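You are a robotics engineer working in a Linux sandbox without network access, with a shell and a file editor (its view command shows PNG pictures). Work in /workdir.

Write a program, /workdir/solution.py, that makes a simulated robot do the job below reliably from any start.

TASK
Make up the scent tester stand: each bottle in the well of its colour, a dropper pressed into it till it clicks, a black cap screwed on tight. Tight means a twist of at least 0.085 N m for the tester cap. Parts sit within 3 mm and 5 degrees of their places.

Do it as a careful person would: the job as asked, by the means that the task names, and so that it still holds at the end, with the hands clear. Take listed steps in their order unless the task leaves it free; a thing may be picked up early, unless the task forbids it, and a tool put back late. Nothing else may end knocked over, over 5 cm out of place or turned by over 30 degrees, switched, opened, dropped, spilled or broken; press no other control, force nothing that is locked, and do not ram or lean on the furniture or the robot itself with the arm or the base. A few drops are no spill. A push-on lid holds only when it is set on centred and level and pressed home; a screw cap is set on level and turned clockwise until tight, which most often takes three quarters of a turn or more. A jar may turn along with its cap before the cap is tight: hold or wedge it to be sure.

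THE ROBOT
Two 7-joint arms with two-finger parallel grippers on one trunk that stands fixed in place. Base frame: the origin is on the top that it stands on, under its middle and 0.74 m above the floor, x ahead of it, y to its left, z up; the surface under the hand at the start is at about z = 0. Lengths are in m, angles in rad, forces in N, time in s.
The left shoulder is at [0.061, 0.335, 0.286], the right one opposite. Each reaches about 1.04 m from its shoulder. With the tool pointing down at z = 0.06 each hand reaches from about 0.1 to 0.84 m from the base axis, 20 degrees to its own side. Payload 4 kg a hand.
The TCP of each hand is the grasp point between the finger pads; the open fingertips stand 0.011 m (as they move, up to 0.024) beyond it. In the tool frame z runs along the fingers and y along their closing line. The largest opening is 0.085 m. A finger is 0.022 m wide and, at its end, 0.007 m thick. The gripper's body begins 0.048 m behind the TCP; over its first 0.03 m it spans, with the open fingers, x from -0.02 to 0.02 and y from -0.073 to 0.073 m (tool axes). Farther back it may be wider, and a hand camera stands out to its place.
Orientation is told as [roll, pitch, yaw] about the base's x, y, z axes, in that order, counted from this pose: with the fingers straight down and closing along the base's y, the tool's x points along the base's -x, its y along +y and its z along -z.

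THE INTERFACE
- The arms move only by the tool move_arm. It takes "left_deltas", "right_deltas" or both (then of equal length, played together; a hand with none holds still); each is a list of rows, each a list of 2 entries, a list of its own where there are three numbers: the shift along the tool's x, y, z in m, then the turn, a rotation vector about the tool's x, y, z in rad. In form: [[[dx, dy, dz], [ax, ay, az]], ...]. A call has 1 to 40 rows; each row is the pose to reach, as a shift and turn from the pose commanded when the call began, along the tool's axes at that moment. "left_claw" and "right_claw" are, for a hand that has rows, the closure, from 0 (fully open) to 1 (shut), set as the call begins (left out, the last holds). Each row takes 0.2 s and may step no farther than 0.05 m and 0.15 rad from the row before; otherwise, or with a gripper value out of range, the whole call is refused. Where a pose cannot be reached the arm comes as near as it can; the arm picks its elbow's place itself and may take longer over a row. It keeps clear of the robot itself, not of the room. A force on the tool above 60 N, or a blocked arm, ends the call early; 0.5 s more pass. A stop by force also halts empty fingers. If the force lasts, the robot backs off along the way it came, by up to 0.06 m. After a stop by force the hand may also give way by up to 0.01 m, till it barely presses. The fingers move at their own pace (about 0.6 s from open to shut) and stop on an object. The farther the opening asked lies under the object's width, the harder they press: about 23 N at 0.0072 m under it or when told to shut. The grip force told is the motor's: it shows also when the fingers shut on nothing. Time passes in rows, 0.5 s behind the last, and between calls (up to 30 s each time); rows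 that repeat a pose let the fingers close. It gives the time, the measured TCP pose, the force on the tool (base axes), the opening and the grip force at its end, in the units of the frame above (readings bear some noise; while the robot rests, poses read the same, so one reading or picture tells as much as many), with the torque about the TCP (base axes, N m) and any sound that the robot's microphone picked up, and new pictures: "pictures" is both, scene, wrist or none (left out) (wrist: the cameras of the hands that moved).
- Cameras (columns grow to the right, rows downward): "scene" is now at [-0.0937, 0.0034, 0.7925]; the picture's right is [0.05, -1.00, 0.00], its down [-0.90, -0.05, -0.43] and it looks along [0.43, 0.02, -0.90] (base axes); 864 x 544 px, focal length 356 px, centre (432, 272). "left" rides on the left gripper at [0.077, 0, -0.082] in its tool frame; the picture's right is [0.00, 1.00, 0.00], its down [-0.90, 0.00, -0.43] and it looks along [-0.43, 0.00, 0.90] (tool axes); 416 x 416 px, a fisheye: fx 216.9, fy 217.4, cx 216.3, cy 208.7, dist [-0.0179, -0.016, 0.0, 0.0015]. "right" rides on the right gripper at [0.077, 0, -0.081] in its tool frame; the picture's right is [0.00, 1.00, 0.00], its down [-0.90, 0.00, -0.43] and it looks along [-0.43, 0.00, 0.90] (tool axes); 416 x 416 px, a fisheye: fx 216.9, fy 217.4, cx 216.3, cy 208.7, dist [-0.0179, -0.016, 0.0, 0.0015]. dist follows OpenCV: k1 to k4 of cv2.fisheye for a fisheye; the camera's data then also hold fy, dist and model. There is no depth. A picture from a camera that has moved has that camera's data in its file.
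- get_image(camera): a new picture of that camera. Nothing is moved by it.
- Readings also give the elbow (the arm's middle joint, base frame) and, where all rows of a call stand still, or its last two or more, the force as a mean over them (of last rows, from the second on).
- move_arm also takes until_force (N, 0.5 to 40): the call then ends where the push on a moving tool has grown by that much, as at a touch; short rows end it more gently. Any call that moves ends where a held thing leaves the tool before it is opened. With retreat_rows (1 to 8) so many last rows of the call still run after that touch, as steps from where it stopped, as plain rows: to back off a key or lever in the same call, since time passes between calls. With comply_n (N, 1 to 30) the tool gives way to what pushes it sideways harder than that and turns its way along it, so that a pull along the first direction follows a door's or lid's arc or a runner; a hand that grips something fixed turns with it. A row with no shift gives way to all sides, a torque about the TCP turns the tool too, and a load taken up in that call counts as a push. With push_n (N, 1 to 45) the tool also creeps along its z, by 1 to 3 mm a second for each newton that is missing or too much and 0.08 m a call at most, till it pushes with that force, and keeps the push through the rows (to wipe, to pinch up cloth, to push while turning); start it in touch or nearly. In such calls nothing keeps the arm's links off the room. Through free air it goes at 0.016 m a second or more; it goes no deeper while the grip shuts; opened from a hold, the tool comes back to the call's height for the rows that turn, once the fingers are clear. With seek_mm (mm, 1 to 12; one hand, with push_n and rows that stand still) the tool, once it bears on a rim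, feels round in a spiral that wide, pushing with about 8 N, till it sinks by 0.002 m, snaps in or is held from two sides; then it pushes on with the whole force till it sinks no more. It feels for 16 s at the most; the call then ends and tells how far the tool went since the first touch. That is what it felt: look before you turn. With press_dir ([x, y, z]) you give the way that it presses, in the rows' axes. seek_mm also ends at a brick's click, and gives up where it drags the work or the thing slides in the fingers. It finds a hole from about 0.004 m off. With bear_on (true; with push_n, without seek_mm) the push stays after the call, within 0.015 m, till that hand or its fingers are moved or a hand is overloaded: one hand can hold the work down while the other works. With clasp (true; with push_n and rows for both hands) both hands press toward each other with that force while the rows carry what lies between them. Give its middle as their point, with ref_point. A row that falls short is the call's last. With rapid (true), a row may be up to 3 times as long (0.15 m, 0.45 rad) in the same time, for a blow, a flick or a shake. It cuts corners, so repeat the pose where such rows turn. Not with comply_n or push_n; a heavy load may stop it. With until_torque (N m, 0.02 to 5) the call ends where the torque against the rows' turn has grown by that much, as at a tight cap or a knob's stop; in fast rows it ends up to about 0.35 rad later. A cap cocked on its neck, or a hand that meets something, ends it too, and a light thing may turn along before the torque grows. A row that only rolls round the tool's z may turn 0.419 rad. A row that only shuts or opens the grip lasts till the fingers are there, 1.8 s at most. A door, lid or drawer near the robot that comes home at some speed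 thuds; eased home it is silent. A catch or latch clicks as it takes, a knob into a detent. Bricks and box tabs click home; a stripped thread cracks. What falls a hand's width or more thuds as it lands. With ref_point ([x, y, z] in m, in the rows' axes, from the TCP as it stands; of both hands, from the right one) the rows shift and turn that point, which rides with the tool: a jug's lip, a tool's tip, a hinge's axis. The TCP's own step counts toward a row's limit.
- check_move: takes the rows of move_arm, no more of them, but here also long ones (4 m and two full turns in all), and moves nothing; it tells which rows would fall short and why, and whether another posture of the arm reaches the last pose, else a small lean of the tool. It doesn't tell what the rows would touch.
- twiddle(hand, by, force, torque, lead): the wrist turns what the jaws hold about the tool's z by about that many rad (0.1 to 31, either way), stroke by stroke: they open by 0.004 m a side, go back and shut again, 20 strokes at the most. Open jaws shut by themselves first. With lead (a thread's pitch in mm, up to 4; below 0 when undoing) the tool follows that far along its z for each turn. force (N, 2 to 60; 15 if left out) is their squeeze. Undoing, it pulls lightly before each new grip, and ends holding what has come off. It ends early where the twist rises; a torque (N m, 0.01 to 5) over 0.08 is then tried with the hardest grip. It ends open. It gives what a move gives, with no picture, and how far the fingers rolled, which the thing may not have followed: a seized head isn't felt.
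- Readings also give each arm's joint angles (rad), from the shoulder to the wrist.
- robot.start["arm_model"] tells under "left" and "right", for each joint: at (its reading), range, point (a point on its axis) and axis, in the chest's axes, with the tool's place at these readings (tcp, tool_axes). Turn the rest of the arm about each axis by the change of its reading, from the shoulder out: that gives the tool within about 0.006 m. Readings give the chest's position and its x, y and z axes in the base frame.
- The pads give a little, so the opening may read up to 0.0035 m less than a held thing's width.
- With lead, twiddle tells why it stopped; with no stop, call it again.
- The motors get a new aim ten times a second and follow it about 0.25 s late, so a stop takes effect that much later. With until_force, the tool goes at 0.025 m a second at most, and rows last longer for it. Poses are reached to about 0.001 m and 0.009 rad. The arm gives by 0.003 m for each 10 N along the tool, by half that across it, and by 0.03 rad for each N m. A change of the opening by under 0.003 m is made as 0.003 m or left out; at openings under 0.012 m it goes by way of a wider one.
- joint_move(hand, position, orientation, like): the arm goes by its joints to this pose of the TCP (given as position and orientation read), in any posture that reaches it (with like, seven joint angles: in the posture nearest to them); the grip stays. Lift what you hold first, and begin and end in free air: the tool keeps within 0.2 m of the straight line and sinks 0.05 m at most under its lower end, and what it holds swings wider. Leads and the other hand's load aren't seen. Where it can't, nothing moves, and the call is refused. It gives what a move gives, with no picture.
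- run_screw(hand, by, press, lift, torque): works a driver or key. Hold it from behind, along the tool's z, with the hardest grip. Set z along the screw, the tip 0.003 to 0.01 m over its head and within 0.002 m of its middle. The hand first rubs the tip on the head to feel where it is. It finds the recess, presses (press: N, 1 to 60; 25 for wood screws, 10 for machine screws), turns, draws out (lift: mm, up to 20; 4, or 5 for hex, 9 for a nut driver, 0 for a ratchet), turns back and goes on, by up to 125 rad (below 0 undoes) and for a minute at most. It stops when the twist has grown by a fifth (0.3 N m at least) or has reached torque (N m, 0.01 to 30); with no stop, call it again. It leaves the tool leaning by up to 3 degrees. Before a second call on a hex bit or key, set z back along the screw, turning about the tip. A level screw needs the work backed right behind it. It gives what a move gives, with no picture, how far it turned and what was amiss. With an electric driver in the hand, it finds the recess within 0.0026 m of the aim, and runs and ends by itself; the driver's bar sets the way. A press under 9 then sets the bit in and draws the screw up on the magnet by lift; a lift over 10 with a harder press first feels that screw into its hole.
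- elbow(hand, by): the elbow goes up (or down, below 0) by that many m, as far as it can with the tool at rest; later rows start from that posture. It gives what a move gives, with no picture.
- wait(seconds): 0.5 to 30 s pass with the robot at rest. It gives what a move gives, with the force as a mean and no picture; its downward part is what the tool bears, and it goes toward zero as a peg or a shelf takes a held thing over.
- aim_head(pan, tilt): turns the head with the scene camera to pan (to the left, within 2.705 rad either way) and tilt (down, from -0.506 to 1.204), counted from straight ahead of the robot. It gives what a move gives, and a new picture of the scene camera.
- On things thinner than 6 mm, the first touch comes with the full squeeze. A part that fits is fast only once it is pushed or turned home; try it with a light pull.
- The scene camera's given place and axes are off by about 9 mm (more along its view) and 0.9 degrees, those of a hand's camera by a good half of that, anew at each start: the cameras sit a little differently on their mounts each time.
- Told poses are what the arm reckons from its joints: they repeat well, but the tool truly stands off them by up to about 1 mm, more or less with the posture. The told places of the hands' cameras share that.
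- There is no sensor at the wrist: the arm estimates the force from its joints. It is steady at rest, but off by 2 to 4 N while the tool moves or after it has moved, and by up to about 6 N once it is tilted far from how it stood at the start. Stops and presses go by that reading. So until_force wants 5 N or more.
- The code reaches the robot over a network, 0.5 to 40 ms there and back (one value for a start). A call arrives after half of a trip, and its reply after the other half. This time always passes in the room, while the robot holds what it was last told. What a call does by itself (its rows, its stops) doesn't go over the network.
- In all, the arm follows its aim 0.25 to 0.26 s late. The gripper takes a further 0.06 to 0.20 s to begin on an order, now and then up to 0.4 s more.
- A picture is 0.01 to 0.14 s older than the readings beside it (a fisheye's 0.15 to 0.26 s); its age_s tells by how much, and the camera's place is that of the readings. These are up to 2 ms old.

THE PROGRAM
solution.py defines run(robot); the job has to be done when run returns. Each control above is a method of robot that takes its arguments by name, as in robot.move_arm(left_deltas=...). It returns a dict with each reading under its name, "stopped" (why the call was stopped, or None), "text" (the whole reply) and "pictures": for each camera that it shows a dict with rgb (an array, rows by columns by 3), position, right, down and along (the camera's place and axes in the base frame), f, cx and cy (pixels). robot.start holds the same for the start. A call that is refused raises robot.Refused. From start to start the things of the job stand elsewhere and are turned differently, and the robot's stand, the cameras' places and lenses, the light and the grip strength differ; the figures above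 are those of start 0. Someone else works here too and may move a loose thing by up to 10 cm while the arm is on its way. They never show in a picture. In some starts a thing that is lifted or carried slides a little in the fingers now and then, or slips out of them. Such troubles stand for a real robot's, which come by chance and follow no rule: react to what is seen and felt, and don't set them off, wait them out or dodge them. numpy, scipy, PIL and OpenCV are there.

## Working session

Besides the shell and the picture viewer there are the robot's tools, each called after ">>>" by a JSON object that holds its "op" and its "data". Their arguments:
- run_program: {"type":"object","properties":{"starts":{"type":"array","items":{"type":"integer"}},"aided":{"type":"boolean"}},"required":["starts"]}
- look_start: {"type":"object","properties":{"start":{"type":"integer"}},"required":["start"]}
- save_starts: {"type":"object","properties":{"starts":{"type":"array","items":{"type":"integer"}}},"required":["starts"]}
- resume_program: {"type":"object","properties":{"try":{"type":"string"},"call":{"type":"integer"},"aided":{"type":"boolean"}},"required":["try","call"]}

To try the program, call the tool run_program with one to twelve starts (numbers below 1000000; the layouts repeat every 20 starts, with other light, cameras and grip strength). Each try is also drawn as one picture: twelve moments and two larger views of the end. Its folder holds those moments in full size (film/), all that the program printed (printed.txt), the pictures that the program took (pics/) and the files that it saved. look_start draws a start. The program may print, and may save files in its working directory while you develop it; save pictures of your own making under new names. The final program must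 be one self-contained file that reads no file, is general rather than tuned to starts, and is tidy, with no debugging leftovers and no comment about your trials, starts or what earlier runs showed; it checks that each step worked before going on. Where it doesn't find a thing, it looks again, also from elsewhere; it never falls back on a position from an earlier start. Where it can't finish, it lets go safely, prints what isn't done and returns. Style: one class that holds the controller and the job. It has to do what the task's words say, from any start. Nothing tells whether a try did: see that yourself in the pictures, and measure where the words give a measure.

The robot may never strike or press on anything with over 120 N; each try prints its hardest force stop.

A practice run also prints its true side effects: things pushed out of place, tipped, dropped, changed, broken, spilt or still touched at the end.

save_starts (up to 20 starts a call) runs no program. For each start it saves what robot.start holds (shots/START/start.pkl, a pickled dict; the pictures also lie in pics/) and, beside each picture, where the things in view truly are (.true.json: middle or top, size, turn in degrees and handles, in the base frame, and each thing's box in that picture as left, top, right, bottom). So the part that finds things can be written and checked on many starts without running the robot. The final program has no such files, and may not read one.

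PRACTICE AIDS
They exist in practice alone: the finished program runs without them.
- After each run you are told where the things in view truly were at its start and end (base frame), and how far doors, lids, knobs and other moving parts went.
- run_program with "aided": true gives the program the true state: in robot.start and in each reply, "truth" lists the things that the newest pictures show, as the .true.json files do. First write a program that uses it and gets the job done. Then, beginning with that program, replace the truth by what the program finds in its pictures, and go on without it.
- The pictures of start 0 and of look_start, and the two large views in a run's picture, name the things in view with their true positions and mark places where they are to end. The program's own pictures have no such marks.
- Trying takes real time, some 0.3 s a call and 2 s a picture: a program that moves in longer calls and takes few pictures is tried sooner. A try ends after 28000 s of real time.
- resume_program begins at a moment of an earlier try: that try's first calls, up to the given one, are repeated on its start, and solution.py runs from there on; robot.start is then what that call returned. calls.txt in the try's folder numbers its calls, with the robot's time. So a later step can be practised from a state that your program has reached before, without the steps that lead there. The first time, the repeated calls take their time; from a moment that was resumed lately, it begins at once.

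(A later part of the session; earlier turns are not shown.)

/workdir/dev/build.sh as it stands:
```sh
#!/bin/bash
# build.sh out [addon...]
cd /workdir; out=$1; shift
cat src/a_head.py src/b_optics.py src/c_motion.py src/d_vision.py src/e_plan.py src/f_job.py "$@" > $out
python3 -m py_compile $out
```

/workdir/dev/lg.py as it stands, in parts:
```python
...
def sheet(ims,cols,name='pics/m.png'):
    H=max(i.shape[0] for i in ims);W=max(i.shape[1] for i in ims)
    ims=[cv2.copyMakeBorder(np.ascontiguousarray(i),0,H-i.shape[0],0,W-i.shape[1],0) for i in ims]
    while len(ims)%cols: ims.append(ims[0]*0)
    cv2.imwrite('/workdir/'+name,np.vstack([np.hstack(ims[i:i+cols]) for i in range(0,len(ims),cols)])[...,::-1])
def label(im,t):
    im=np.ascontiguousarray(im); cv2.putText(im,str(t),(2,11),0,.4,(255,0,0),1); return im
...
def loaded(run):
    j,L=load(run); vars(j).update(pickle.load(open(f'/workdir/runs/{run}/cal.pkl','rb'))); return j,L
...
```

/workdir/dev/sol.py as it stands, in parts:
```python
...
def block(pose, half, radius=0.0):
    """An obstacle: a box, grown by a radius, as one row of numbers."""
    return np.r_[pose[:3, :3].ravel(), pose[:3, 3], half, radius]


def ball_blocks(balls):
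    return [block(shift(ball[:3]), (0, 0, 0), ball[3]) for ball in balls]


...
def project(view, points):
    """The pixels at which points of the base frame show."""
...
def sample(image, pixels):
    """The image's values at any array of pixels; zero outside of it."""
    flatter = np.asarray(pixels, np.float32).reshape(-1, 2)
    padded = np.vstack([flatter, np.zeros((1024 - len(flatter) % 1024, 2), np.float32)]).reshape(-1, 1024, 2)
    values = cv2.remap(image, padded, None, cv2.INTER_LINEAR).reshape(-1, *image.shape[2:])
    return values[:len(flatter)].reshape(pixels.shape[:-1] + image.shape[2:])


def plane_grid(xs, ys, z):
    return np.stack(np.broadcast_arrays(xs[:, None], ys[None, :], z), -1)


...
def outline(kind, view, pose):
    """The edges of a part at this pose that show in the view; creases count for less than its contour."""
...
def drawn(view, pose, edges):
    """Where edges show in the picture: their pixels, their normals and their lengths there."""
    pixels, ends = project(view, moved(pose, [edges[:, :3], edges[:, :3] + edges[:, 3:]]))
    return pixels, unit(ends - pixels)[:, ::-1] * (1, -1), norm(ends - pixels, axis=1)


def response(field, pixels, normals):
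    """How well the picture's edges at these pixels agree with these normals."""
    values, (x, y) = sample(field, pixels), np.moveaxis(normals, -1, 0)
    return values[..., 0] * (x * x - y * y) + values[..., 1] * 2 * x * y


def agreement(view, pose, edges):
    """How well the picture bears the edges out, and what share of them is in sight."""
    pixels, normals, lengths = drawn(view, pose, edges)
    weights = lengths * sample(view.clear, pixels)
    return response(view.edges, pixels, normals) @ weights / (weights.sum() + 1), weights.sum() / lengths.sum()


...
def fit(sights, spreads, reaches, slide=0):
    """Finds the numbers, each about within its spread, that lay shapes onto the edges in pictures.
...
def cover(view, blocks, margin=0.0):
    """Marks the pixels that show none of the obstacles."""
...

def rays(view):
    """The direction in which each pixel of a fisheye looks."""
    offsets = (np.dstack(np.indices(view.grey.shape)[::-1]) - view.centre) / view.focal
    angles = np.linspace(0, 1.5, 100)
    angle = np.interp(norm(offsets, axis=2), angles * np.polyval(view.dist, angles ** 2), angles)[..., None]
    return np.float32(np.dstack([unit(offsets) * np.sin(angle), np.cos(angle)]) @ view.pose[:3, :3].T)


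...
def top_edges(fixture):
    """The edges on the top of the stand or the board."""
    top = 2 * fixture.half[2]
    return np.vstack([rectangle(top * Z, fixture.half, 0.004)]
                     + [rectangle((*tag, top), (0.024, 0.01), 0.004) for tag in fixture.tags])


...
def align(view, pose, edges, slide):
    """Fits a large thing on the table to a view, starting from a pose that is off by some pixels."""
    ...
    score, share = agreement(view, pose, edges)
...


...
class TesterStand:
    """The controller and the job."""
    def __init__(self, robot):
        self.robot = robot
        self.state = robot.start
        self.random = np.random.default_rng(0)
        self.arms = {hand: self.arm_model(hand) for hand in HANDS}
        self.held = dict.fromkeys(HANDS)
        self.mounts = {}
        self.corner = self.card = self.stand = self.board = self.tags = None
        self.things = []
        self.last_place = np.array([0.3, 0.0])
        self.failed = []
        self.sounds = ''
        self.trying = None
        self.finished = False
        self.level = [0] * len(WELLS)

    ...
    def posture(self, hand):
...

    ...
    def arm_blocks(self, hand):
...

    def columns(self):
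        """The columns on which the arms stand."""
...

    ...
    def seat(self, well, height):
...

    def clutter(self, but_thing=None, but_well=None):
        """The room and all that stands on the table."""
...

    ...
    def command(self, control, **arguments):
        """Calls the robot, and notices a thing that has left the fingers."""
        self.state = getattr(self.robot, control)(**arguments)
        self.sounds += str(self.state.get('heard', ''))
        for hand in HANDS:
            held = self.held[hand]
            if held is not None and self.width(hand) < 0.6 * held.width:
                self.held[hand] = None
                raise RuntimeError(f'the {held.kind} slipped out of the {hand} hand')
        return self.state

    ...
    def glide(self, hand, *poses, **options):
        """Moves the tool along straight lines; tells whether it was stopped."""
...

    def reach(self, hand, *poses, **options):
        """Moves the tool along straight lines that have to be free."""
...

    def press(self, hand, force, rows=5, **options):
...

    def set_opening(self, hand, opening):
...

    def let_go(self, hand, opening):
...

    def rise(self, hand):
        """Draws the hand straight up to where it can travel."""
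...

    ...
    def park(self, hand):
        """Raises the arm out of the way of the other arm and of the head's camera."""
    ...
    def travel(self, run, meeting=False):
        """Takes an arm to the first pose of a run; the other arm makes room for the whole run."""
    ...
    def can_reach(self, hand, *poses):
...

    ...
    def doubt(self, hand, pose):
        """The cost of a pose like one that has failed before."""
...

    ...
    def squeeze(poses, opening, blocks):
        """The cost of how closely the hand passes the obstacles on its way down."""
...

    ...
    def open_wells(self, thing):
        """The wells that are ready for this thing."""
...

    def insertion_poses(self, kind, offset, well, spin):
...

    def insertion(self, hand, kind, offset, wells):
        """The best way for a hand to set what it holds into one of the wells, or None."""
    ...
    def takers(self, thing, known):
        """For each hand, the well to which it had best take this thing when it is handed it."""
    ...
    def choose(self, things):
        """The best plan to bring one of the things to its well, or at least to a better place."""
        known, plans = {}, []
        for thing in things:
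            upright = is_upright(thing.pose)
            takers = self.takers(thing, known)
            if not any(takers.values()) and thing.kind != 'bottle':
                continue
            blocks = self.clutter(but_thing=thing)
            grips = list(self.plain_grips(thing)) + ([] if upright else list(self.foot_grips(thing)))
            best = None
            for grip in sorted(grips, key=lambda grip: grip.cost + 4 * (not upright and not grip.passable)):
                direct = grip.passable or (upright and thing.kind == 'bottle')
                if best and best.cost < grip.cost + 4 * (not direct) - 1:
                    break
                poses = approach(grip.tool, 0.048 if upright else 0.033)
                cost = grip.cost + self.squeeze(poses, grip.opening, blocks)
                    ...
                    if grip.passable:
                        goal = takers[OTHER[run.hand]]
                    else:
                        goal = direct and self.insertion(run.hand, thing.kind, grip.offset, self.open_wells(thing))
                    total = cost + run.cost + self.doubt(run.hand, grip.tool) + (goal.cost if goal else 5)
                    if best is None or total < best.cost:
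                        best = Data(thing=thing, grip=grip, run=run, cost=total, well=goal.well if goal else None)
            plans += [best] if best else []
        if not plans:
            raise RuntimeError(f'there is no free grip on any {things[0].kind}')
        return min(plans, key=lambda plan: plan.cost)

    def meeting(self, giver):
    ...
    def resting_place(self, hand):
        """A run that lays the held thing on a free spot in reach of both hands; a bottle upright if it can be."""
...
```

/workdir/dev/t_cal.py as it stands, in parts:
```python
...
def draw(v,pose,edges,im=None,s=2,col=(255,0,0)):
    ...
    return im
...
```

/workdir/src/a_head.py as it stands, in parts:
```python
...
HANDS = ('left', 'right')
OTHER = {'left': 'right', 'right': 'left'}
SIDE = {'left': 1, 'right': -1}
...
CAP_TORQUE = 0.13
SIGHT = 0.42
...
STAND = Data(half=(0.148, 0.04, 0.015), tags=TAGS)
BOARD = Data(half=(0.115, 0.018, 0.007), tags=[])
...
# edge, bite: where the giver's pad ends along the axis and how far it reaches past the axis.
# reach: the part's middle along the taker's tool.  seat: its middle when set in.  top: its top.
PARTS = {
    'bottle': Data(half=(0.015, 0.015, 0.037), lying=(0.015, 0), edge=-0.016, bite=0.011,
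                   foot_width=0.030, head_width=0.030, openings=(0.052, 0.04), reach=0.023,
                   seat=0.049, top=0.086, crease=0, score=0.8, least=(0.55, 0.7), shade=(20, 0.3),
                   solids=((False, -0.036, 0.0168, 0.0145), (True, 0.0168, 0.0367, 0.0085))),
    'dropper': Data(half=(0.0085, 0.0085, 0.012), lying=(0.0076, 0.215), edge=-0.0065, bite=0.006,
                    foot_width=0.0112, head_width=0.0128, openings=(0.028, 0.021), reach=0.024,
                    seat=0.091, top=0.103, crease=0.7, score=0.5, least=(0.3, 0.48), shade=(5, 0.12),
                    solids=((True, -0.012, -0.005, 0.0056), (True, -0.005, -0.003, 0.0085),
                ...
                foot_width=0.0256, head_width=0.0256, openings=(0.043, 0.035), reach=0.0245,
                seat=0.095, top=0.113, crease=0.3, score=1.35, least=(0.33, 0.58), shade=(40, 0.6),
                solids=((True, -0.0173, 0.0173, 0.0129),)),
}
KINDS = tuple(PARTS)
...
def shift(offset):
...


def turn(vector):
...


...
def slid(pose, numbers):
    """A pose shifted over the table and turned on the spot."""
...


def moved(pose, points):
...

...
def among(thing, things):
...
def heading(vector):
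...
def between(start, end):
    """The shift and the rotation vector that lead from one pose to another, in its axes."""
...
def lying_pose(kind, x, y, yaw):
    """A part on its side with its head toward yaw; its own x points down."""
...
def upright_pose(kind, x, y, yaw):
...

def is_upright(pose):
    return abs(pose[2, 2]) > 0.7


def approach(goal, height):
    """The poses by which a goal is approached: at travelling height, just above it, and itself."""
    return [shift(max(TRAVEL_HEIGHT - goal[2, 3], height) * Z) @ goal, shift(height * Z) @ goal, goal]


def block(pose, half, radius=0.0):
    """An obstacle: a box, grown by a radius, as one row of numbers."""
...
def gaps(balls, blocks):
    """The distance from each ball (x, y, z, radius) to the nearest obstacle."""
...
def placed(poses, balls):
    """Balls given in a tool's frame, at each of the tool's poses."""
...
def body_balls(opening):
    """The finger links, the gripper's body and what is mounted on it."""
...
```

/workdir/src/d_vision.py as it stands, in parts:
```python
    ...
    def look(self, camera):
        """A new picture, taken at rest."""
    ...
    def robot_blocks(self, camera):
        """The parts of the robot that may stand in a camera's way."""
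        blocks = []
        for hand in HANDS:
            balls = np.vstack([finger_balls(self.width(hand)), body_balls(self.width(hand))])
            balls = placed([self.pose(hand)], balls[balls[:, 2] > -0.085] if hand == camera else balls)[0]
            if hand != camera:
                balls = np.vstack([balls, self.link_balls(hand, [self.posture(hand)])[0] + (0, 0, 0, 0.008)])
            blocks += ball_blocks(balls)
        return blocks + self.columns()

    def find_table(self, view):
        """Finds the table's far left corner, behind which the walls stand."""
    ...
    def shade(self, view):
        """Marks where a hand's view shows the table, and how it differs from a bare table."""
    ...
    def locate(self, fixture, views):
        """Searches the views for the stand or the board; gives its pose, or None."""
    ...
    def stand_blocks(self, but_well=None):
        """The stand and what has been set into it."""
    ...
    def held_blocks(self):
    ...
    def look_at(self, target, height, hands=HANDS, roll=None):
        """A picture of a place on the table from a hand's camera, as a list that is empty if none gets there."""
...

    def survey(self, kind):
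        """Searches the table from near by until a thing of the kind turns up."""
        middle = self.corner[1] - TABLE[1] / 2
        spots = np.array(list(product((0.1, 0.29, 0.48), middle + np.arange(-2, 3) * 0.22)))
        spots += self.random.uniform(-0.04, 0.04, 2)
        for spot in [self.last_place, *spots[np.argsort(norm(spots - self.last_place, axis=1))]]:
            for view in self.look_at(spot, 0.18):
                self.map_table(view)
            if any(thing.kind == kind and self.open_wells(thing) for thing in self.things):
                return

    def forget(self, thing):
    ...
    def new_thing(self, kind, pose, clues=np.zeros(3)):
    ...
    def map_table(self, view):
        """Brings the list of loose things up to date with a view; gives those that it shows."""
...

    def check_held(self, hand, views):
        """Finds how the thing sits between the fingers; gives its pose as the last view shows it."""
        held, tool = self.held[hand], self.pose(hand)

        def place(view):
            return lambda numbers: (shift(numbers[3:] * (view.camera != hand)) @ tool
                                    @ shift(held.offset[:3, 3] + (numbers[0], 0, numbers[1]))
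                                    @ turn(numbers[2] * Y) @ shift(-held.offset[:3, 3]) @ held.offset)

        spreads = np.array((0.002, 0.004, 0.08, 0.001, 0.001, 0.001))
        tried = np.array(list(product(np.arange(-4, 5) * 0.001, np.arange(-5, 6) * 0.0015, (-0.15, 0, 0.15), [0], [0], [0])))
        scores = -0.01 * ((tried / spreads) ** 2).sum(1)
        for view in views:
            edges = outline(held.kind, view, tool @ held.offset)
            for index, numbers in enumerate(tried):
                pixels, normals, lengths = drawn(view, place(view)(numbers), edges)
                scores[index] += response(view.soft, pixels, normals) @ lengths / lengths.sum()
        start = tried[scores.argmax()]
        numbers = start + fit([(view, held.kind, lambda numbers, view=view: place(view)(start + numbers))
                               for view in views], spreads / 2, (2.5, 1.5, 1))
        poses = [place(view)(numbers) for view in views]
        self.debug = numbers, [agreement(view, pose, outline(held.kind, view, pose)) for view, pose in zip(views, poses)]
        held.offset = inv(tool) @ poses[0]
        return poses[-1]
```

```bash
cd /workdir && cp -r src src_bak1 && python3 - <<'EOF'
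import re
def sub(path, old, new, count=1):
    s=open(path).read(); assert old in s, (path, old); open(path,'w').write(s.replace(old,new,count))

# head
sub('src/a_head.py', """# reach: the part's middle along the taker's tool.  seat: its middle when set in.  top: its top.
""", """# reach: the part's middle along the taker's tool.  seat: its middle when set in.  top: its top.
# slack: how far above its seat it may stop and still be in.  crease: the weight of inner edges.
# score: the edge agreement of a clear sighting.  least: the share of it that a known and a new
# thing need.  shade: this percentile of its pixels is at least so much darker than the table.
""")
sub('src/a_head.py', "seat=0.049, top=0.086, crease=0,", "seat=0.049, top=0.086, slack=0.006, crease=0,")
sub('src/a_head.py', "seat=0.091, top=0.103, crease=0.7,", "seat=0.091, top=0.103, slack=0.0045, crease=0.7,")
sub('src/a_head.py', "seat=0.095, top=0.113, crease=0.3,", "seat=0.095, top=0.113, slack=0.005, crease=0.3,")
sub('src/a_head.py', "solids=((True, -0.0173, 0.0173, 0.0129),)", "solids=((True, -0.0171, 0.0171, 0.0128),)")
sub('src/a_head.py', """def is_upright(pose):
    return abs(pose[2, 2]) > 0.7
""", """def is_upright(pose):
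    return abs(pose[2, 2]) > 0.7


def rested(kind, pose):
    \"\"\"How a part comes to rest that is let go at this pose just above the table.\"\"\"
    if is_upright(pose):
        return upright_pose(kind, *pose[:2, 3], heading(pose[:3, 0])) @ turn(np.pi * (pose[2, 2] < 0) * X)
    return lying_pose(kind, *pose[:2, 3], heading(pose[:3, 2]))
""")

# optics
sub('src/b_optics.py', """def rays(view):""", """def masked(view, blocks):
    \"\"\"A view in which the pixels that show these obstacles do not count.\"\"\"
    mask = cover(view, blocks, 0.001)
    return Data(**vars(view) | {'clear': view.clear * mask, 'soft': view.soft * mask[..., None]})


def rays(view):""")

# vision
sub('src/d_vision.py', "        return blocks + self.columns()\n\n    def find_table", "        return blocks + ([] if camera in HANDS else self.columns())\n\n    def find_table")
s=open('src/d_vision.py').read()
i=s.index("    def check_held(")
s=s[:i]+'''    def check_held(self, hand, views):
        """Finds how the thing sits between the fingers; gives its pose as the last view shows it.

        One view cannot tell all ways of sliding apart, so it is first of all read for a slide downward.
        """
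        held, tool = self.held[hand], self.pose(hand)
        down = turn(np.arctan2(-tool[2, 0], -tool[2, 2]) * Y)

        def place(view, numbers):
            return (shift(numbers[3:] * (view.camera != hand)) @ tool
                    @ shift(held.offset[:3, 3] + moved(down, (numbers[0], 0, numbers[1])))
                    @ turn(numbers[2] * Y) @ shift(-held.offset[:3, 3]) @ held.offset)

        spreads = np.array((0.002, 0.004, 0.08, 0.001, 0.001, 0.001))
        tried = np.array(list(product(np.arange(-4, 5) * 0.001, np.arange(-4, 8) * 0.0015, (-0.15, 0, 0.15), [0], [0], [0])))
        plain = (len(views) > 1) | ~tried[:, [0, 2]].any(1)
        scores = 0.06 * plain - 0.01 * ((tried / spreads) ** 2).sum(1)
        for view in views:
            edges = outline(held.kind, view, tool @ held.offset)
            for index, numbers in enumerate(tried):
                pixels, normals, lengths = drawn(view, place(view, numbers), edges)
                scores[index] += response(view.soft, pixels, normals) @ lengths / lengths.sum()
        start = tried[scores.argmax()]
        if len(views) == 1 and plain[scores.argmax()]:
            spreads[[0, 2]] /= 100
        numbers = start + fit([(view, held.kind, lambda numbers, view=view: place(view, start + numbers))
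                               for view in views], spreads / 2, (2.5, 1.5, 1))
        poses = [place(view, numbers) for view in views]
        scores = [agreement(view, pose, outline(held.kind, view, pose)) for view, pose in zip(views, poses)]
        self.debug = numbers, scores
        if np.mean(scores, axis=0).min() < 0.3:
            return tool @ held.offset
        held.offset = inv(tool) @ poses[0]
        return poses[-1]

    def follow(self, fixture, pose, view):
        """The pose of the stand or the board as a view shows it; looks for it anew if it has been moved."""
        others = self.stand_blocks()[fixture is STAND:] + self.held_blocks() + self.columns()
        found = align(masked(view, others), pose, top_edges(fixture), 3)
        self.debug2 = found
        if found.share < 0.35 or norm(pose[:3, 3] - view.pose[:3, 3]) > SIGHT:
            return pose
        if found.score > 0.3:
            return found.pose
        return self.locate(fixture, [near for roll in (-1.5, 1.5) for near in self.look_at(pose[:2, 3], 0.27, roll=roll)])

    def follow_stand(self, view):
        pose = self.follow(STAND, self.stand, view)
        if pose is None:
            raise RuntimeError('the stand is not where it was')
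        self.stand = pose

    def inspect(self, view):
        """Brings all that stands on the table up to date with a view; gives the loose things that it shows."""
        self.follow_stand(view)
        if self.board is not None:
            self.board = self.follow(BOARD, self.board, view)
        return self.map_table(view)

    def shows_seated(self, view, kind, well):
        """Whether the view allows that a part sits in its place."""
        pose = self.seat(well, PARTS[kind].seat - 0.005 * (kind == 'cap'))
        view = masked(view, self.stand_blocks(but_well=well)[1:])
        pose = slid(pose, fit([(view, kind, lambda numbers: slid(pose, numbers))], (0.001, 0.001, 0.02), (2.5, 1.5), 2))
        edges = outline(kind, view, pose)
        score, share = agreement(view, pose, edges[moved(pose, edges[:, :3])[:, 2] > 2 * STAND.half[2]])
        self.debug3 = score, share, moved(inv(self.seat(well, 0)), pose[:3, 3])
        return share < 0.5 or score > 0.15

'''
open('src/d_vision.py','w').write(s)
sub('src/d_vision.py', """            for view in self.look_at(spot, 0.18):
                self.map_table(view)
""", """            self.look_over(spot)
""")
sub('src/d_vision.py', """    def survey(self, kind):""", """    def look_over(self, spot):
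        for view in self.look_at(spot, 0.18):
            self.inspect(view)

    def survey(self, kind):""")
EOF
cat > src/f_job.py <<'EOF'
    # The job

    def attempt(self, run, meeting=False):
        """Travels to a run, which counts as failed until it has been carried out."""
        self.trying = (run.hand, run.poses[-1])
        self.travel(run, meeting)

    def go_on(self, run, index):
        """Moves to just above a run's end, if the hand is still about at this pose of it; tells whether it was."""
        offset, rotation = between(self.pose(run.hand), run.poses[index])
        if norm(offset) > (0.015 if index else 0.04) or norm(rotation) > 0.3:
            return False
        self.trying = (run.hand, run.poses[-1])
        if not self.can_reach(run.hand, *run.poses[index:]):
            raise RuntimeError(f'the {run.hand} arm does not reach far enough')
        self.reach(run.hand, *run.poses[index:2])
        return True

    def candidates(self, kind):
        """The known things of a kind that a well is waiting for; searches if there are none."""
        for searching in (False, True):
            if searching:
                self.survey(kind)
            things = [thing for thing in self.things if thing.kind == kind and self.open_wells(thing)]
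            if things:
                return things
        raise RuntimeError(f'no {kind} was found')

    def next_plan(self, kind):
        """The plan for the next thing of a kind; if all are hemmed in, for one that is in the way."""
        things = self.candidates(kind)
        plan = self.choose(things)
        if plan is None:
            place = things[self.random.integers(len(things))].pose[:3, 3]
            self.look_over(place[:2])
            plan = (self.choose(self.candidates(kind))
                    or self.choose([thing for thing in self.things if norm(thing.pose[:3, 3] - place) < 0.06]))
        if plan is None:
            raise RuntimeError(f'there is no free grip on any {kind}')
        return plan

    def close_in(self, kind):
        """Brings a hand over a thing, looking from high and from low; gives the plan for it."""
        plan = self.next_plan(kind)
        for _ in range(6):
            hand, thing, seen = plan.run.hand, plan.thing, []
            self.attempt(plan.run)
            self.set_opening(hand, plan.grip.opening)
            for index in (0, 1):
                seen += self.inspect(self.look(hand))
                plan = (among(thing, self.things) and self.choose([thing])) or self.next_plan(kind)
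                if plan.thing is not thing or plan.run.hand != hand or not self.go_on(plan.run, index):
                    break
                self.set_opening(hand, plan.grip.opening)
            else:
                if among(thing, seen) or self.doubt(hand, plan.grip.tool):
                    return plan
                raise RuntimeError(f'the {thing.kind} cannot be seen from the {hand} hand')
        raise RuntimeError(f'no hand got over a {kind}')

    def feel_to(self, hand, goal):
        """Moves the open hand round a thing; a single stop by force may be the arm's own doing."""
        if self.glide(hand, goal, until_force=10):
            self.reach(hand, goal, until_force=10)

    def pick(self, plan):
        hand, grip, thing = plan.run.hand, plan.grip, plan.thing
        self.lost = thing.pose[:2, 3]
        self.feel_to(hand, grip.tool)
        width = self.set_opening(hand, 0)
        self.forget(thing)
        if abs(width - grip.width) > (0.0012 if grip.passable and thing.kind == 'dropper' else 0.005):
            self.set_opening(hand, max(grip.opening, width + 0.006))
            raise RuntimeError(f'the grip on the {thing.kind} is {width * 1000:.1f} mm wide')
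        self.lost = None
        self.held[hand] = Data(kind=thing.kind, clues=thing.clues, well=plan.well, passable=grip.passable,
                               offset=grip.offset, width=width, tries=0)
        self.reach(hand, plan.run.poses[0])
        self.check_held(hand, [self.look(hand)])

    def set_down(self, hand):
        held, run = self.held[hand], self.resting_place(hand)
        self.attempt(run)
        self.inspect(self.look(hand))
        if self.squeeze(run.poses, held.width + 0.015, self.clutter()) == np.inf:
            raise RuntimeError(f'the spot for the {held.kind} is taken')
        self.reach(hand, run.poses[1])
        self.glide(hand, run.poses[2], until_force=7)
        pose = rested(held.kind, self.pose(hand) @ held.offset)
        self.let_go(hand, held.width + 0.015)
        self.things.append(self.new_thing(held.kind, pose, held.clues if held.kind == 'bottle' else 5 * pose[:3, 2]))
        self.reach(hand, run.poses[0])
        self.inspect(self.look(hand))

    def hand_over(self, giver):
        """Passes the held thing to the other hand, which takes it by its head."""
        taker, held = OTHER[giver], self.held[giver]
        part, meeting = PARTS[held.kind], self.meeting(giver)
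        self.attempt(meeting.giving)
        self.attempt(meeting.taking, meeting=True)
        self.set_opening(taker, part.openings[0])
        goal = self.check_held(giver, [self.look(giver), self.look(taker)]) @ inv(meeting.offset)
        for back in (0, 0.003):
            self.reach(taker, goal @ shift(-0.02 * Z))
            self.feel_to(taker, goal @ shift(-back * Z))
            width = self.set_opening(taker, 0)
            if abs(width - part.head_width) < 0.002:
                break
            self.set_opening(taker, part.openings[0])
        else:
            raise RuntimeError(f'the {taker} hand got no proper hold on the {held.kind}')
        self.held[taker] = Data(**vars(held) | {'passable': False, 'offset': shift(back * Z) @ meeting.offset,
                                                'width': width, 'tries': 0})
        self.let_go(giver, part.openings[0])
        self.reach(giver, meeting.giving.poses[1])
        self.check_held(taker, [self.look(taker), self.look(giver)])

    def line_up(self, hand, well):
        """Holds the thing just above its place, as freshly seen; gives the pose at which it is in."""
        held = self.held[hand]
        for _ in range(3):
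            run = self.insertion(hand, held.kind, held.offset, [well])
            if run is None:
                break
            self.attempt(run)
            for index in (0, 1):
                view = self.look(hand)
                self.check_held(hand, [view])
                self.follow_stand(view)
                run.poses = self.insertion_poses(held.kind, held.offset, well, run.spin)
                if not self.go_on(run, index):
                    break
            else:
                return run.poses[2]
        raise RuntimeError(f'the {hand} hand cannot get over well {well + 1}')

    def lower(self, hand, goal):
        """Lowers the thing into its place, feeling for it if need be."""
        held = self.held[hand]
        slack = PARTS[held.kind].slack
        for _ in range(2):
            if self.pose(hand)[2, 3] - goal[2, 3] > slack:
                self.glide(hand, shift(-0.008 * Z) @ goal, until_force=7)
        height = self.pose(hand)[2, 3] - goal[2, 3]
        if held.kind == 'cap' and height > 0.02:
            held.offset, held.well = held.offset @ turn(np.pi * X), None
            raise RuntimeError('the cap is held upside down')
        if height > slack:
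            self.press(hand, 10, seek_mm=4, press_dir=(-goal[2, :3]).tolist())
        if self.pose(hand)[2, 3] - goal[2, 3] > slack:
            raise RuntimeError(f'the {held.kind} does not go into its place')

    def click_in(self, hand):
        for force in (18, 24, 32):
            if 'snap' not in self.sounds:
                self.press(hand, force, rows=8)
        if 'snap' not in self.sounds:
            raise RuntimeError('the dropper did not click')

    def free_roll(self, hand, well, way):
        """How far the hand can roll one way over a well, up to a stroke's length."""
        pose, blocks = self.pose(hand), self.clutter(but_well=well) + self.arm_blocks(OTHER[hand])
        for angle in np.arange(0.1, 2.05, 0.1):
            if (gaps(placed([pose @ turn(way * angle * Z)], body_balls(0.04)), blocks).min() < 0.004
                    or abs(self.posture(hand)[6] + SIDE[hand] * way * angle) > 2.5):
                break
        return angle - 0.1

    def screw_cap(self, hand, well):
        """Turns the cap on, stroke by stroke, until it has run down its thread and is tight."""
        self.press(hand, 5, rows=3)
        turned, tight = self.free_roll(hand, well, 1), 0
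        self.glide(hand, self.pose(hand) @ turn(turned * Z), push_n=5)
        self.let_go(hand, PARTS['cap'].head_width + 0.01)
        while turned < 20 and tight < 2:
            self.glide(hand, self.pose(hand) @ turn(-self.free_roll(hand, well, -1) * Z))
            stroke = max(self.free_roll(hand, well, 1), 0.5)
            reply = self.command('twiddle', hand=hand, by=stroke, force=20, torque=CAP_TORQUE, lead=3.0)
            tight = tight + 1 if 'torque asked' in reply['text'] else 0
            turned += stroke / (1 + 4 * tight)
        if tight < 2 or turned < 4:
            print(f'The cap at well {well + 1} did not get tight.')

    def insert(self, hand):
        kind, well = self.held[hand].kind, self.held[hand].well
        goal = self.line_up(hand, well)
        self.sounds = ''
        self.lower(hand, goal)
        if kind == 'dropper':
            self.click_in(hand)
        elif kind == 'cap':
            self.screw_cap(hand, well)
        self.let_go(hand, PARTS[kind].head_width + 0.01)
        self.rise(hand)
        if not self.shows_seated(self.look(hand), kind, well):
            print(f'The {kind} does not show at well {well + 1}.')
        self.level[well] += 1

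    def advance(self, kind):
        """Takes the next step toward setting in a thing of the kind."""
        hand = next((hand for hand in HANDS if self.held[hand] is not None), None)
        if hand is None:
            return self.pick(self.close_in(kind))
        held = self.held[hand]
        held.tries += 1
        if held.well is None or held.tries > 3:
            return self.set_down(hand)
        return self.hand_over(hand) if held.passable else self.insert(hand)

    def recover(self):
        """Draws the hands apart and up, and looks at the place where a thing may have been lost."""
        close = norm(self.pose('left')[:3, 3] - self.pose('right')[:3, 3]) < 0.08
        for hand in HANDS:
            if close and self.held[hand] is None:
                self.set_opening(hand, max(self.width(hand), 0.028))
                self.glide(hand, self.pose(hand) @ shift(-0.06 * Z))
        for hand in HANDS:
            self.rise(hand)
        if self.lost is not None:
            self.last_place, self.lost = self.lost, None
            self.look_over(self.last_place)

    def persist(self, step, done, patience):
        """Repeats a step until it is done or patience is at an end; setbacks use it up faster."""
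        while patience > 0 and not done():
            patience -= 1
            self.trying = None
            try:
                self.recover()
                step()
            except (RuntimeError, self.robot.Refused) as setback:
                print(f'Setback at {self.state["t"]:.0f} s: {setback}')
                self.failed += [self.trying] if self.trying else []
                patience -= 3
        return done()

    def finish(self):
        """Puts down what the hands still hold and takes them out of the way."""
        for hand in HANDS:
            if self.held[hand] is not None:
                self.set_down(hand)
        for hand in HANDS:
            self.park(hand)
        self.finished = True

    def work(self):
        if self.persist(self.get_bearings, lambda: self.tags is not None, 16):
            for level, kind in enumerate(KINDS):
                self.persist(lambda: self.advance(kind), lambda: level not in self.level, 90)
        self.persist(self.finish, lambda: self.finished, 16)
        for well, level in enumerate(self.level):
            if level < len(KINDS):
                print(f'Not done: well {well + 1} lacks its {", ".join(KINDS[level:])}.')


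def run(robot):
    TesterStand(robot).work()
EOF
python3 - <<'EOF'
def sub(path, old, new, count=1):
    s=open(path).read(); assert old in s, (path, old); open(path,'w').write(s.replace(old,new,count))
sub('/workdir/src/c_motion.py', """        self.last_place = np.array([0.3, 0.0])
""", """        self.last_place, self.lost = np.array([0.3, 0.0]), None
""")
sub('/workdir/src/c_motion.py', """                self.held[hand] = None
                raise""", """                self.held[hand], self.lost = None, self.pose(hand)[:2, 3]
                raise""")
sub('/workdir/src/e_plan.py', """            if not any(takers.values()) and thing.kind != 'bottle':
                continue
""", "")
sub('/workdir/src/e_plan.py', """        if not plans:
            raise RuntimeError(f'there is no free grip on any {things[0].kind}')
        return min(plans, key=lambda plan: plan.cost)
""", """        return min(plans, key=lambda plan: plan.cost, default=None)
""")
sub('/workdir/src/e_plan.py', 'or at least to a better place."""', 'or at least to a better place; or None."""')
EOF
dev/build.sh dev/sol.py && cd dev && cat > t_fix.py <<'EOF'
"""scores of stand/board follow and of shows_seated over logs"""
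from lg import *
np.set_printoptions(precision=2,suppress=True,linewidth=200)
for r in sys.argv[1:]:
    j,L=loaded(r); j.look_at=lambda *a,**k:[]; j.locate=lambda *a:None; S=[];B=[]
    st0,b0=j.stand,j.board
    for i,e in list(enumerate(L))[14:]:
        if e['tag'] not in('close_in','line_up','insert','set_down','look_at'): continue
        v=j.shade(view(j,e))
        for fx,p,O in((STAND,st0,S),(BOARD,b0,B)):
            j.follow(fx,p,v); f=j.debug2; d=norm(p[:3,3]-v.pose[:3,3])
            if f.share>.35 and d<SIGHT: O.append((f.score,f.share,d,i,norm(f.pose[:2,3]-p[:2,3])*1e3,e['tag']=='line_up'))
        if e['tag']=='insert':
            w=np.argmin([norm(j.seat(k,0)[:2,3]-v.tool[:2,3]) for k in range(5)]); kind=KINDS[j.level[w]-1]
            j.shows_seated(v,kind,w); print(r,i,kind,np.array(j.debug3[:2]),j.debug3[2][:2]*1e3, end=' | next:')
            if j.level[w]<3: j.shows_seated(v,KINDS[j.level[w]],w); print(np.array(j.debug3[:2]))
            else: print()
    for n,O in(('stand',S),('board',B)):
        O=np.array(sorted(O)); print(r,n,len(O),'median',np.median(O,0),'maxshift',O[:,4].max()); print(O[:4])
    O=np.array(S); print('line_up',O[O[:,5]>0][:,[0,1,4]].T)
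EOF
export OMP_NUM_THREADS=1; (python3 t_fix.py 011_start0 > /tmp/a.txt &  python3 t_fix.py 011_start1 011_start15 011_start19 > /tmp/b.txt; wait); cat /tmp/a.txt /tmp/b.txt
```

```text
011_start0 19 bottle [0.6 1. ] [-0.03  1.24] | next:[0.14 1.  ]
011_start0 25 bottle [0.52 1.  ] [-0.85  0.91] | next:[0.14 1.  ]
011_start0 31 bottle [0.46 1.  ] [ 0.08 -1.73] | next:[0.44 1.  ]
011_start0 37 bottle [0.47 0.98] [-0.31  0.8 ] | next:[0.43 0.96]
011_start0 43 bottle [0.55 0.63] [ 1.03 -1.23] | next:[0. 0.]
011_start0 53 dropper [0.98 0.29] [-0.33  0.18] | next:[0.37 0.68]
011_start0 63 dropper [0.99 0.33] [-0.19 -0.12] | next:[0.43 0.67]
011_start0 101 cap [0.67 0.98] [0.37 0.35] | next:
011_start0 111 cap [0.7 1. ] [0.37 0.57] | next:
011_start0 stand 32 median [ 0.92  0.64  0.29 39.    0.41  1.  ] maxshift 1.5883468085431047
[[  0.75   0.57   0.31 111.     0.55   0.  ]
 [  0.76   0.48   0.33 102.     1.14   0.  ]
 [  0.77   0.75   0.33  20.     0.39   0.  ]
 [  0.81   0.54   0.31 109.     0.27   1.  ]]
011_start0 board 27 median [ 0.56  0.72  0.34 65.    7.92  0.  ] maxshift 14.614726317672943
[[ 0.13  0.6   0.22 55.    5.22  0.  ]
 [ 0.16  0.71  0.2  93.    5.33  0.  ]
 [ 0.24  0.67  0.38 64.    7.33  0.  ]
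 [ 0.3   0.99  0.3  92.    5.35  0.  ]]
line_up [[0.89 0.95 1.03 1.14 0.96 1.03 1.03 0.89 1.03 1.07 0.86 0.85 0.92 0.94 0.9  0.9  0.81 0.85]
 [0.45 0.6  0.84 0.71 0.63 0.67 0.56 0.62 0.7  0.62 0.59 0.57 0.74 0.69 0.57 0.5  0.54 0.46]
 [0.58 0.7  0.1  0.26 0.37 0.36 0.15 0.27 1.13 0.58 0.8  0.76 0.41 0.21 0.41 0.21 0.27 0.4 ]]
011_start1 19 bottle [0.56 1.  ] [-0.41 -0.49] | next:[0.24 1.  ]
011_start1 25 bottle [0.52 1.  ] [ 0.33 -0.13] | next:[0.3 1. ]
011_start1 31 bottle [0.51 1.  ] [-0.48  0.17] | next:[0.19 1.  ]
011_start1 37 bottle [0.46 1.  ] [-0.43 -1.1 ] | next:[0.49 1.  ]
011_start1 43 bottle [0.46 0.69] [ 1.04 -1.44] | next:[0.13 0.14]
011_start1 stand 25 median [ 0.91  0.7   0.26 31.    0.35  0.  ] maxshift 2.1767021870961982
[[ 0.67  0.46  0.39 54.    0.32  0.  ]
 [ 0.73  0.51  0.29 45.    2.18  0.  ]
 [ 0.8   0.36  0.35 60.    0.84  0.  ]
 [ 0.81  0.7   0.27 20.    0.2   0.  ]]
011_start1 board 33 median [ 0.51  0.75  0.3  59.    5.49  0.  ] maxshift 85.71421738597225
[[ 0.08  0.84  0.22 63.   40.54  0.  ]
 [ 0.08  0.49  0.32 51.    7.08  0.  ]
 [ 0.27  1.    0.26 46.    5.    0.  ]
 [ 0.29  0.95  0.27 66.    4.34  0.  ]]
line_up [[0.88 0.94 0.91 1.   0.88 0.94 0.91 0.92 0.93 0.96]
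 [0.84 0.66 0.58 0.64 0.68 0.55 0.86 0.75 0.82 0.63]
 [0.32 0.07 0.17 0.24 0.62 0.64 0.09 0.19 0.47 0.27]]
011_start15 19 bottle [0.5 1. ] [1.65 0.97] | next:[0.27 1.  ]
011_start15 27 bottle [0.6 1. ] [ 1.96 -0.59] | next:[0.26 1.  ]
011_start15 37 bottle [0.45 1.  ] [-0.99 -0.71] | next:[0.41 1.  ]
011_start15 50 bottle [0.56 0.83] [-0.6  -0.39] | next:[0.44 0.55]
011_start15 56 bottle [0.75 0.69] [ 1.17 -0.46] | next:[0. 0.]
011_start15 stand 30 median [ 0.91  0.64  0.29 32.5   1.    0.  ] maxshift 2.8822210368841583
[[ 0.64  0.56  0.41 14.    0.55  0.  ]
 [ 0.67  0.65  0.25 33.    0.92  0.  ]
 [ 0.69  0.85  0.31 32.    0.68  0.  ]
 [ 0.7   0.8   0.37 23.    2.88  0.  ]]
011_start15 board 29 median [ 0.55  0.71  0.29 71.    4.84  0.  ] maxshift 9.204962596903586
[[ 0.19  0.48  0.23 82.    7.77  0.  ]
 [ 0.29  0.91  0.26 61.    6.22  0.  ]
 [ 0.3   0.62  0.32 81.    2.87  0.  ]
 [ 0.31  0.68  0.16 62.    2.74  0.  ]]
line_up [[0.8  0.86 1.13 1.24 0.81 0.77 0.92 0.98 1.02 1.03]
 [0.96 0.94 0.6  0.53 0.52 0.39 0.58 0.64 0.79 0.69]
 [0.13 0.3  1.48 1.54 0.46 1.83 1.28 0.88 0.89 1.52]]
011_start19 19 bottle [0.61 1.  ] [0.51 0.77] | next:[0.3 1. ]
011_start19 25 bottle [0.52 1.  ] [-0.02  1.13] | next:[0.38 1.  ]
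011_start19 31 bottle [0.47 0.81] [0.56 0.2 ] | next:[0.57 0.51]
011_start19 37 bottle [0.51 1.  ] [-0.01  0.78] | next:[0.32 1.  ]
011_start19 43 bottle [0.6  0.68] [ 0.63 -0.39] | next:[-0.08  0.03]
011_start19 stand 24 median [ 0.99  0.78  0.28 30.5   0.77  0.  ] maxshift 7.0696581421295175
[[ 0.25  0.38  0.41 44.    7.07  0.  ]
 [ 0.64  0.49  0.39 64.    2.02  0.  ]
 [ 0.67  0.57  0.36 52.    1.32  0.  ]
 [ 0.83  0.96  0.31 43.    1.03  0.  ]]
011_start19 board 36 median [ 0.46  0.81  0.31 42.5   7.65  0.  ] maxshift 15.47848800068874
[[ 0.26  0.9   0.27 50.    8.67  0.  ]
 [ 0.28  0.77  0.18 55.    3.07  0.  ]
 [ 0.32  1.    0.28 54.    9.25  0.  ]
 [ 0.34  1.    0.35 44.    6.66  0.  ]]
line_up [[0.98 1.06 0.99 0.99 1.01 1.11 0.96 1.03 0.87 0.94]
 [0.96 0.95 0.91 0.89 0.73 0.71 0.79 0.63 0.55 0.51]
 [0.17 0.27 0.72 0.38 0.05 0.41 0.51 0.36 0.87 1.18]]
```

```bash
cd /workdir/dev && cat > t_board.py <<'EOF'
from t_cal import *
ims=[]
for r,I in (('011_start0',(55,93,64)),('011_start1',(63,51,46)),('011_start19',(44,50))):
    j,L=loaded(r)
    print(r,j.board[:2,3],np.degrees(heading(j.board[:3,0])),[t for e in L for t in e['truth'] if 'board' in t['name']][:1])
    for i in I:
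        v=j.shade(view(j,L[i])); im=draw(v,j.board,top_edges(BOARD),s=1); ims.append(label(draw(v,j.stand,top_edges(STAND),im,s=1),i))
        g=moved(j.board,plane_grid(np.linspace(-.11,.11,40),np.linspace(-.012,.012,5),.014)); px=project(v,g); c=sample(v.clear,px)
        print(i,(sample(norm(v.tone,axis=2),px)>.2)[c>.9].mean(),np.median(sample(norm(v.tone,axis=2),px)[c>.9]))
sheet(ims,4)
EOF
python3 t_board.py
```

```text
011_start0 [ 0.39 -0.07] -179.405472326787 []
55 1.0 0.36133534
93 1.0 0.37095082
64 1.0 0.5950377
011_start1 [ 0.37 -0.26] -0.46203599103502846 []
63 1.0 0.4956192
51 1.0 2.1566992
46 0.95 0.42508888
011_start19 [ 0.29 -0.17] 179.81572775797818 []
44 0.58 0.23582953
50 0.9637305699481865 0.3967731
```

View /workdir/pics/m.png

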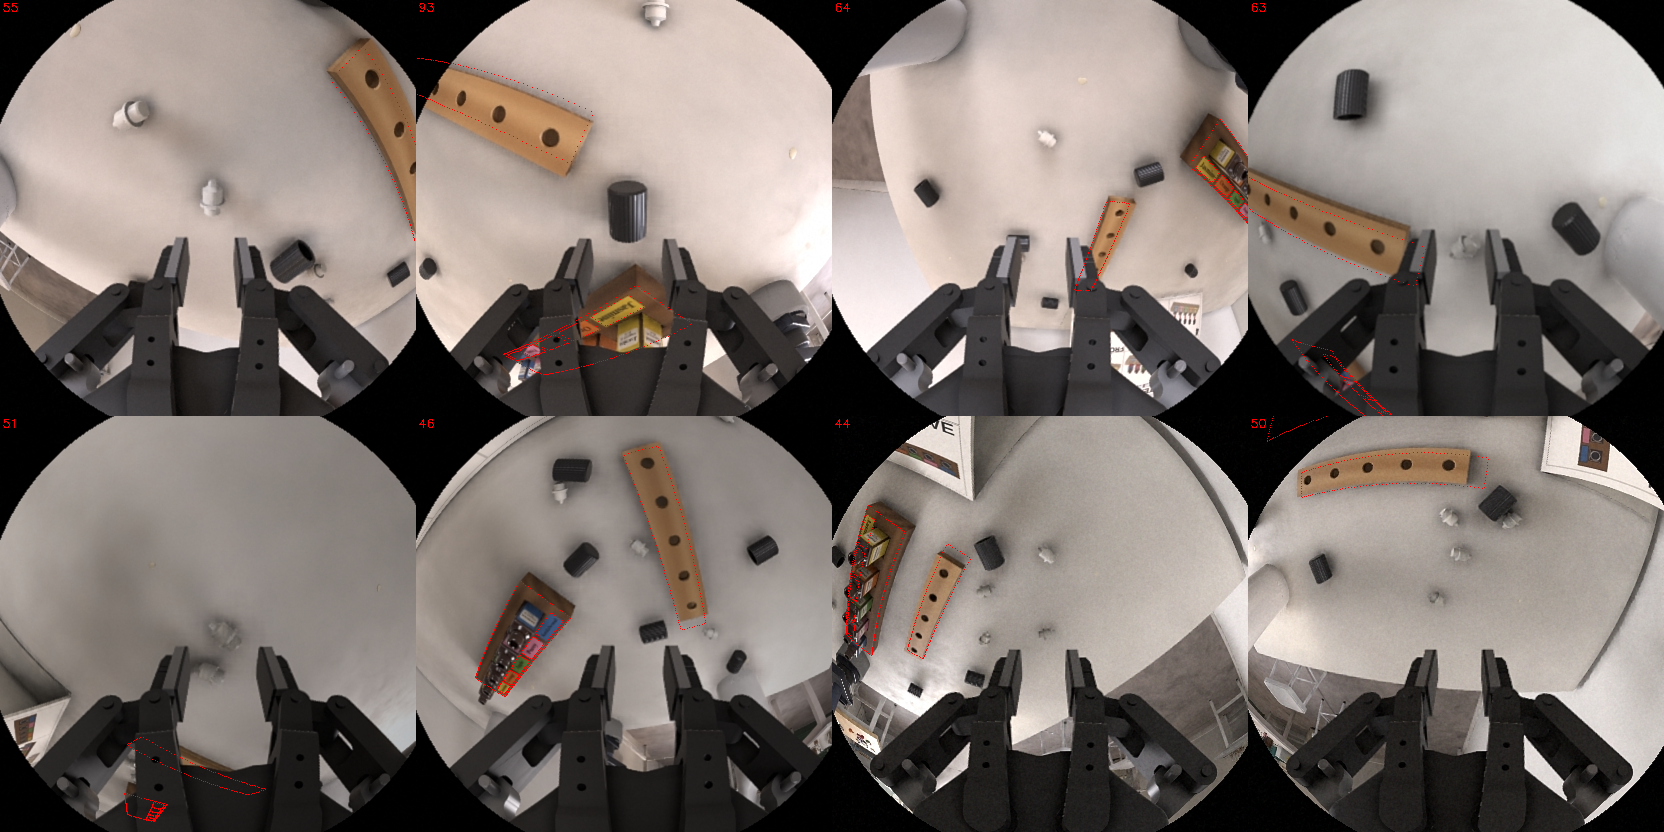

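```bash
cd /workdir/dev && cat > t_board2.py <<'EOF'
from t_cal import *
from scipy.optimize import minimize
for r in ('011_start0','011_start1','011_start15','011_start19'):
    j,L=loaded(r); V=[j.shade(view(j,e)) for e in L[:64] if e['tag'] in('look_at','close_in')]
    b=j.locate(BOARD,V[:14]); V=[v for v in V if norm(v.pose[:3,3]-b[:3,3])<.4 and agreement(v,b,top_edges(BOARD))[1]>.7]
    best=[]
    for hl,hw,hh in product((.106,.108,.11,.112,.115),(.016,.018,.02),(.006,.007,.008)):
        F=Data(half=(hl,hw,hh),tags=[]); e=top_edges(F)
        p=slid(b,fit([(v,e,lambda n:slid(b,n)) for v in V],(.02,.02,.08),(5,3,2,1.5)))
        best.append((np.mean([agreement(v,p,e)[0] for v in V]),hl,hw,hh))
    print(r,len(V),(np.array(sorted(best)[::-1][:4])*1000).tolist())
EOF
export OMP_NUM_THREADS=1; python3 t_board2.py
cd /workdir; python3 - <<'EOF'
def sub(path, old, new, count=1):
    s=open(path).read(); assert old in s, (path, old); open(path,'w').write(s.replace(old,new,count))
sub('src/d_vision.py', "            blocks += ball_blocks(balls)\n", "            blocks += ball_blocks(balls) + [block(self.pose(hand) @ shift(-0.065 * Z), (0.02, 0.06, 0.02))]\n")
EOF
dev/build.sh dev/sol.py; cd dev; cat > t_mask.py <<'EOF'
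from lg import *
j,L=loaded('011_start1'); ims=[]
for i in (3,51,46,63,17,19):
    v=view(j,L[i]); ims.append(np.uint8(v.rgb*(v.clear[...,None]*(0,1,1)+(1,0,0))+(1-v.clear[...,None])*(0,0,70)))
j,L=loaded('011_start0')
for i in (48,49,):
    v=view(j,L[i]); ims.append(np.uint8(v.rgb*(v.clear[...,None]*(0,1,1)+(1,0,0))+(1-v.clear[...,None])*(0,0,70)))
sheet(ims,4)
EOF
python3 t_mask.py
```

```text
011_start0 5 [[784.1166295837373, 110.0, 20.0, 7.0], [757.7078342862395, 110.0, 20.0, 8.0], [746.0603809923348, 112.0, 20.0, 7.0], [732.6780654498226, 108.0, 20.0, 7.0]]
011_start1 15 [[631.2683899302025, 110.0, 20.0, 7.0], [604.1305916116975, 108.0, 20.0, 7.0], [599.0303277118752, 112.0, 20.0, 7.0], [576.6091916549492, 115.0, 20.0, 7.0]]
011_start15 7 [[796.789518206559, 110.0, 20.0, 7.0], [768.4722269121311, 108.0, 20.0, 7.0], [761.2701757933103, 112.0, 20.0, 7.0], [753.0075531092548, 115.0, 20.0, 7.0]]
011_start19 22 [[924.081668584111, 110.0, 20.0, 7.0], [867.875615521817, 108.0, 20.0, 7.0], [862.5197115665823, 112.0, 20.0, 7.0], [841.3448378469913, 115.0, 20.0, 7.0]]
```

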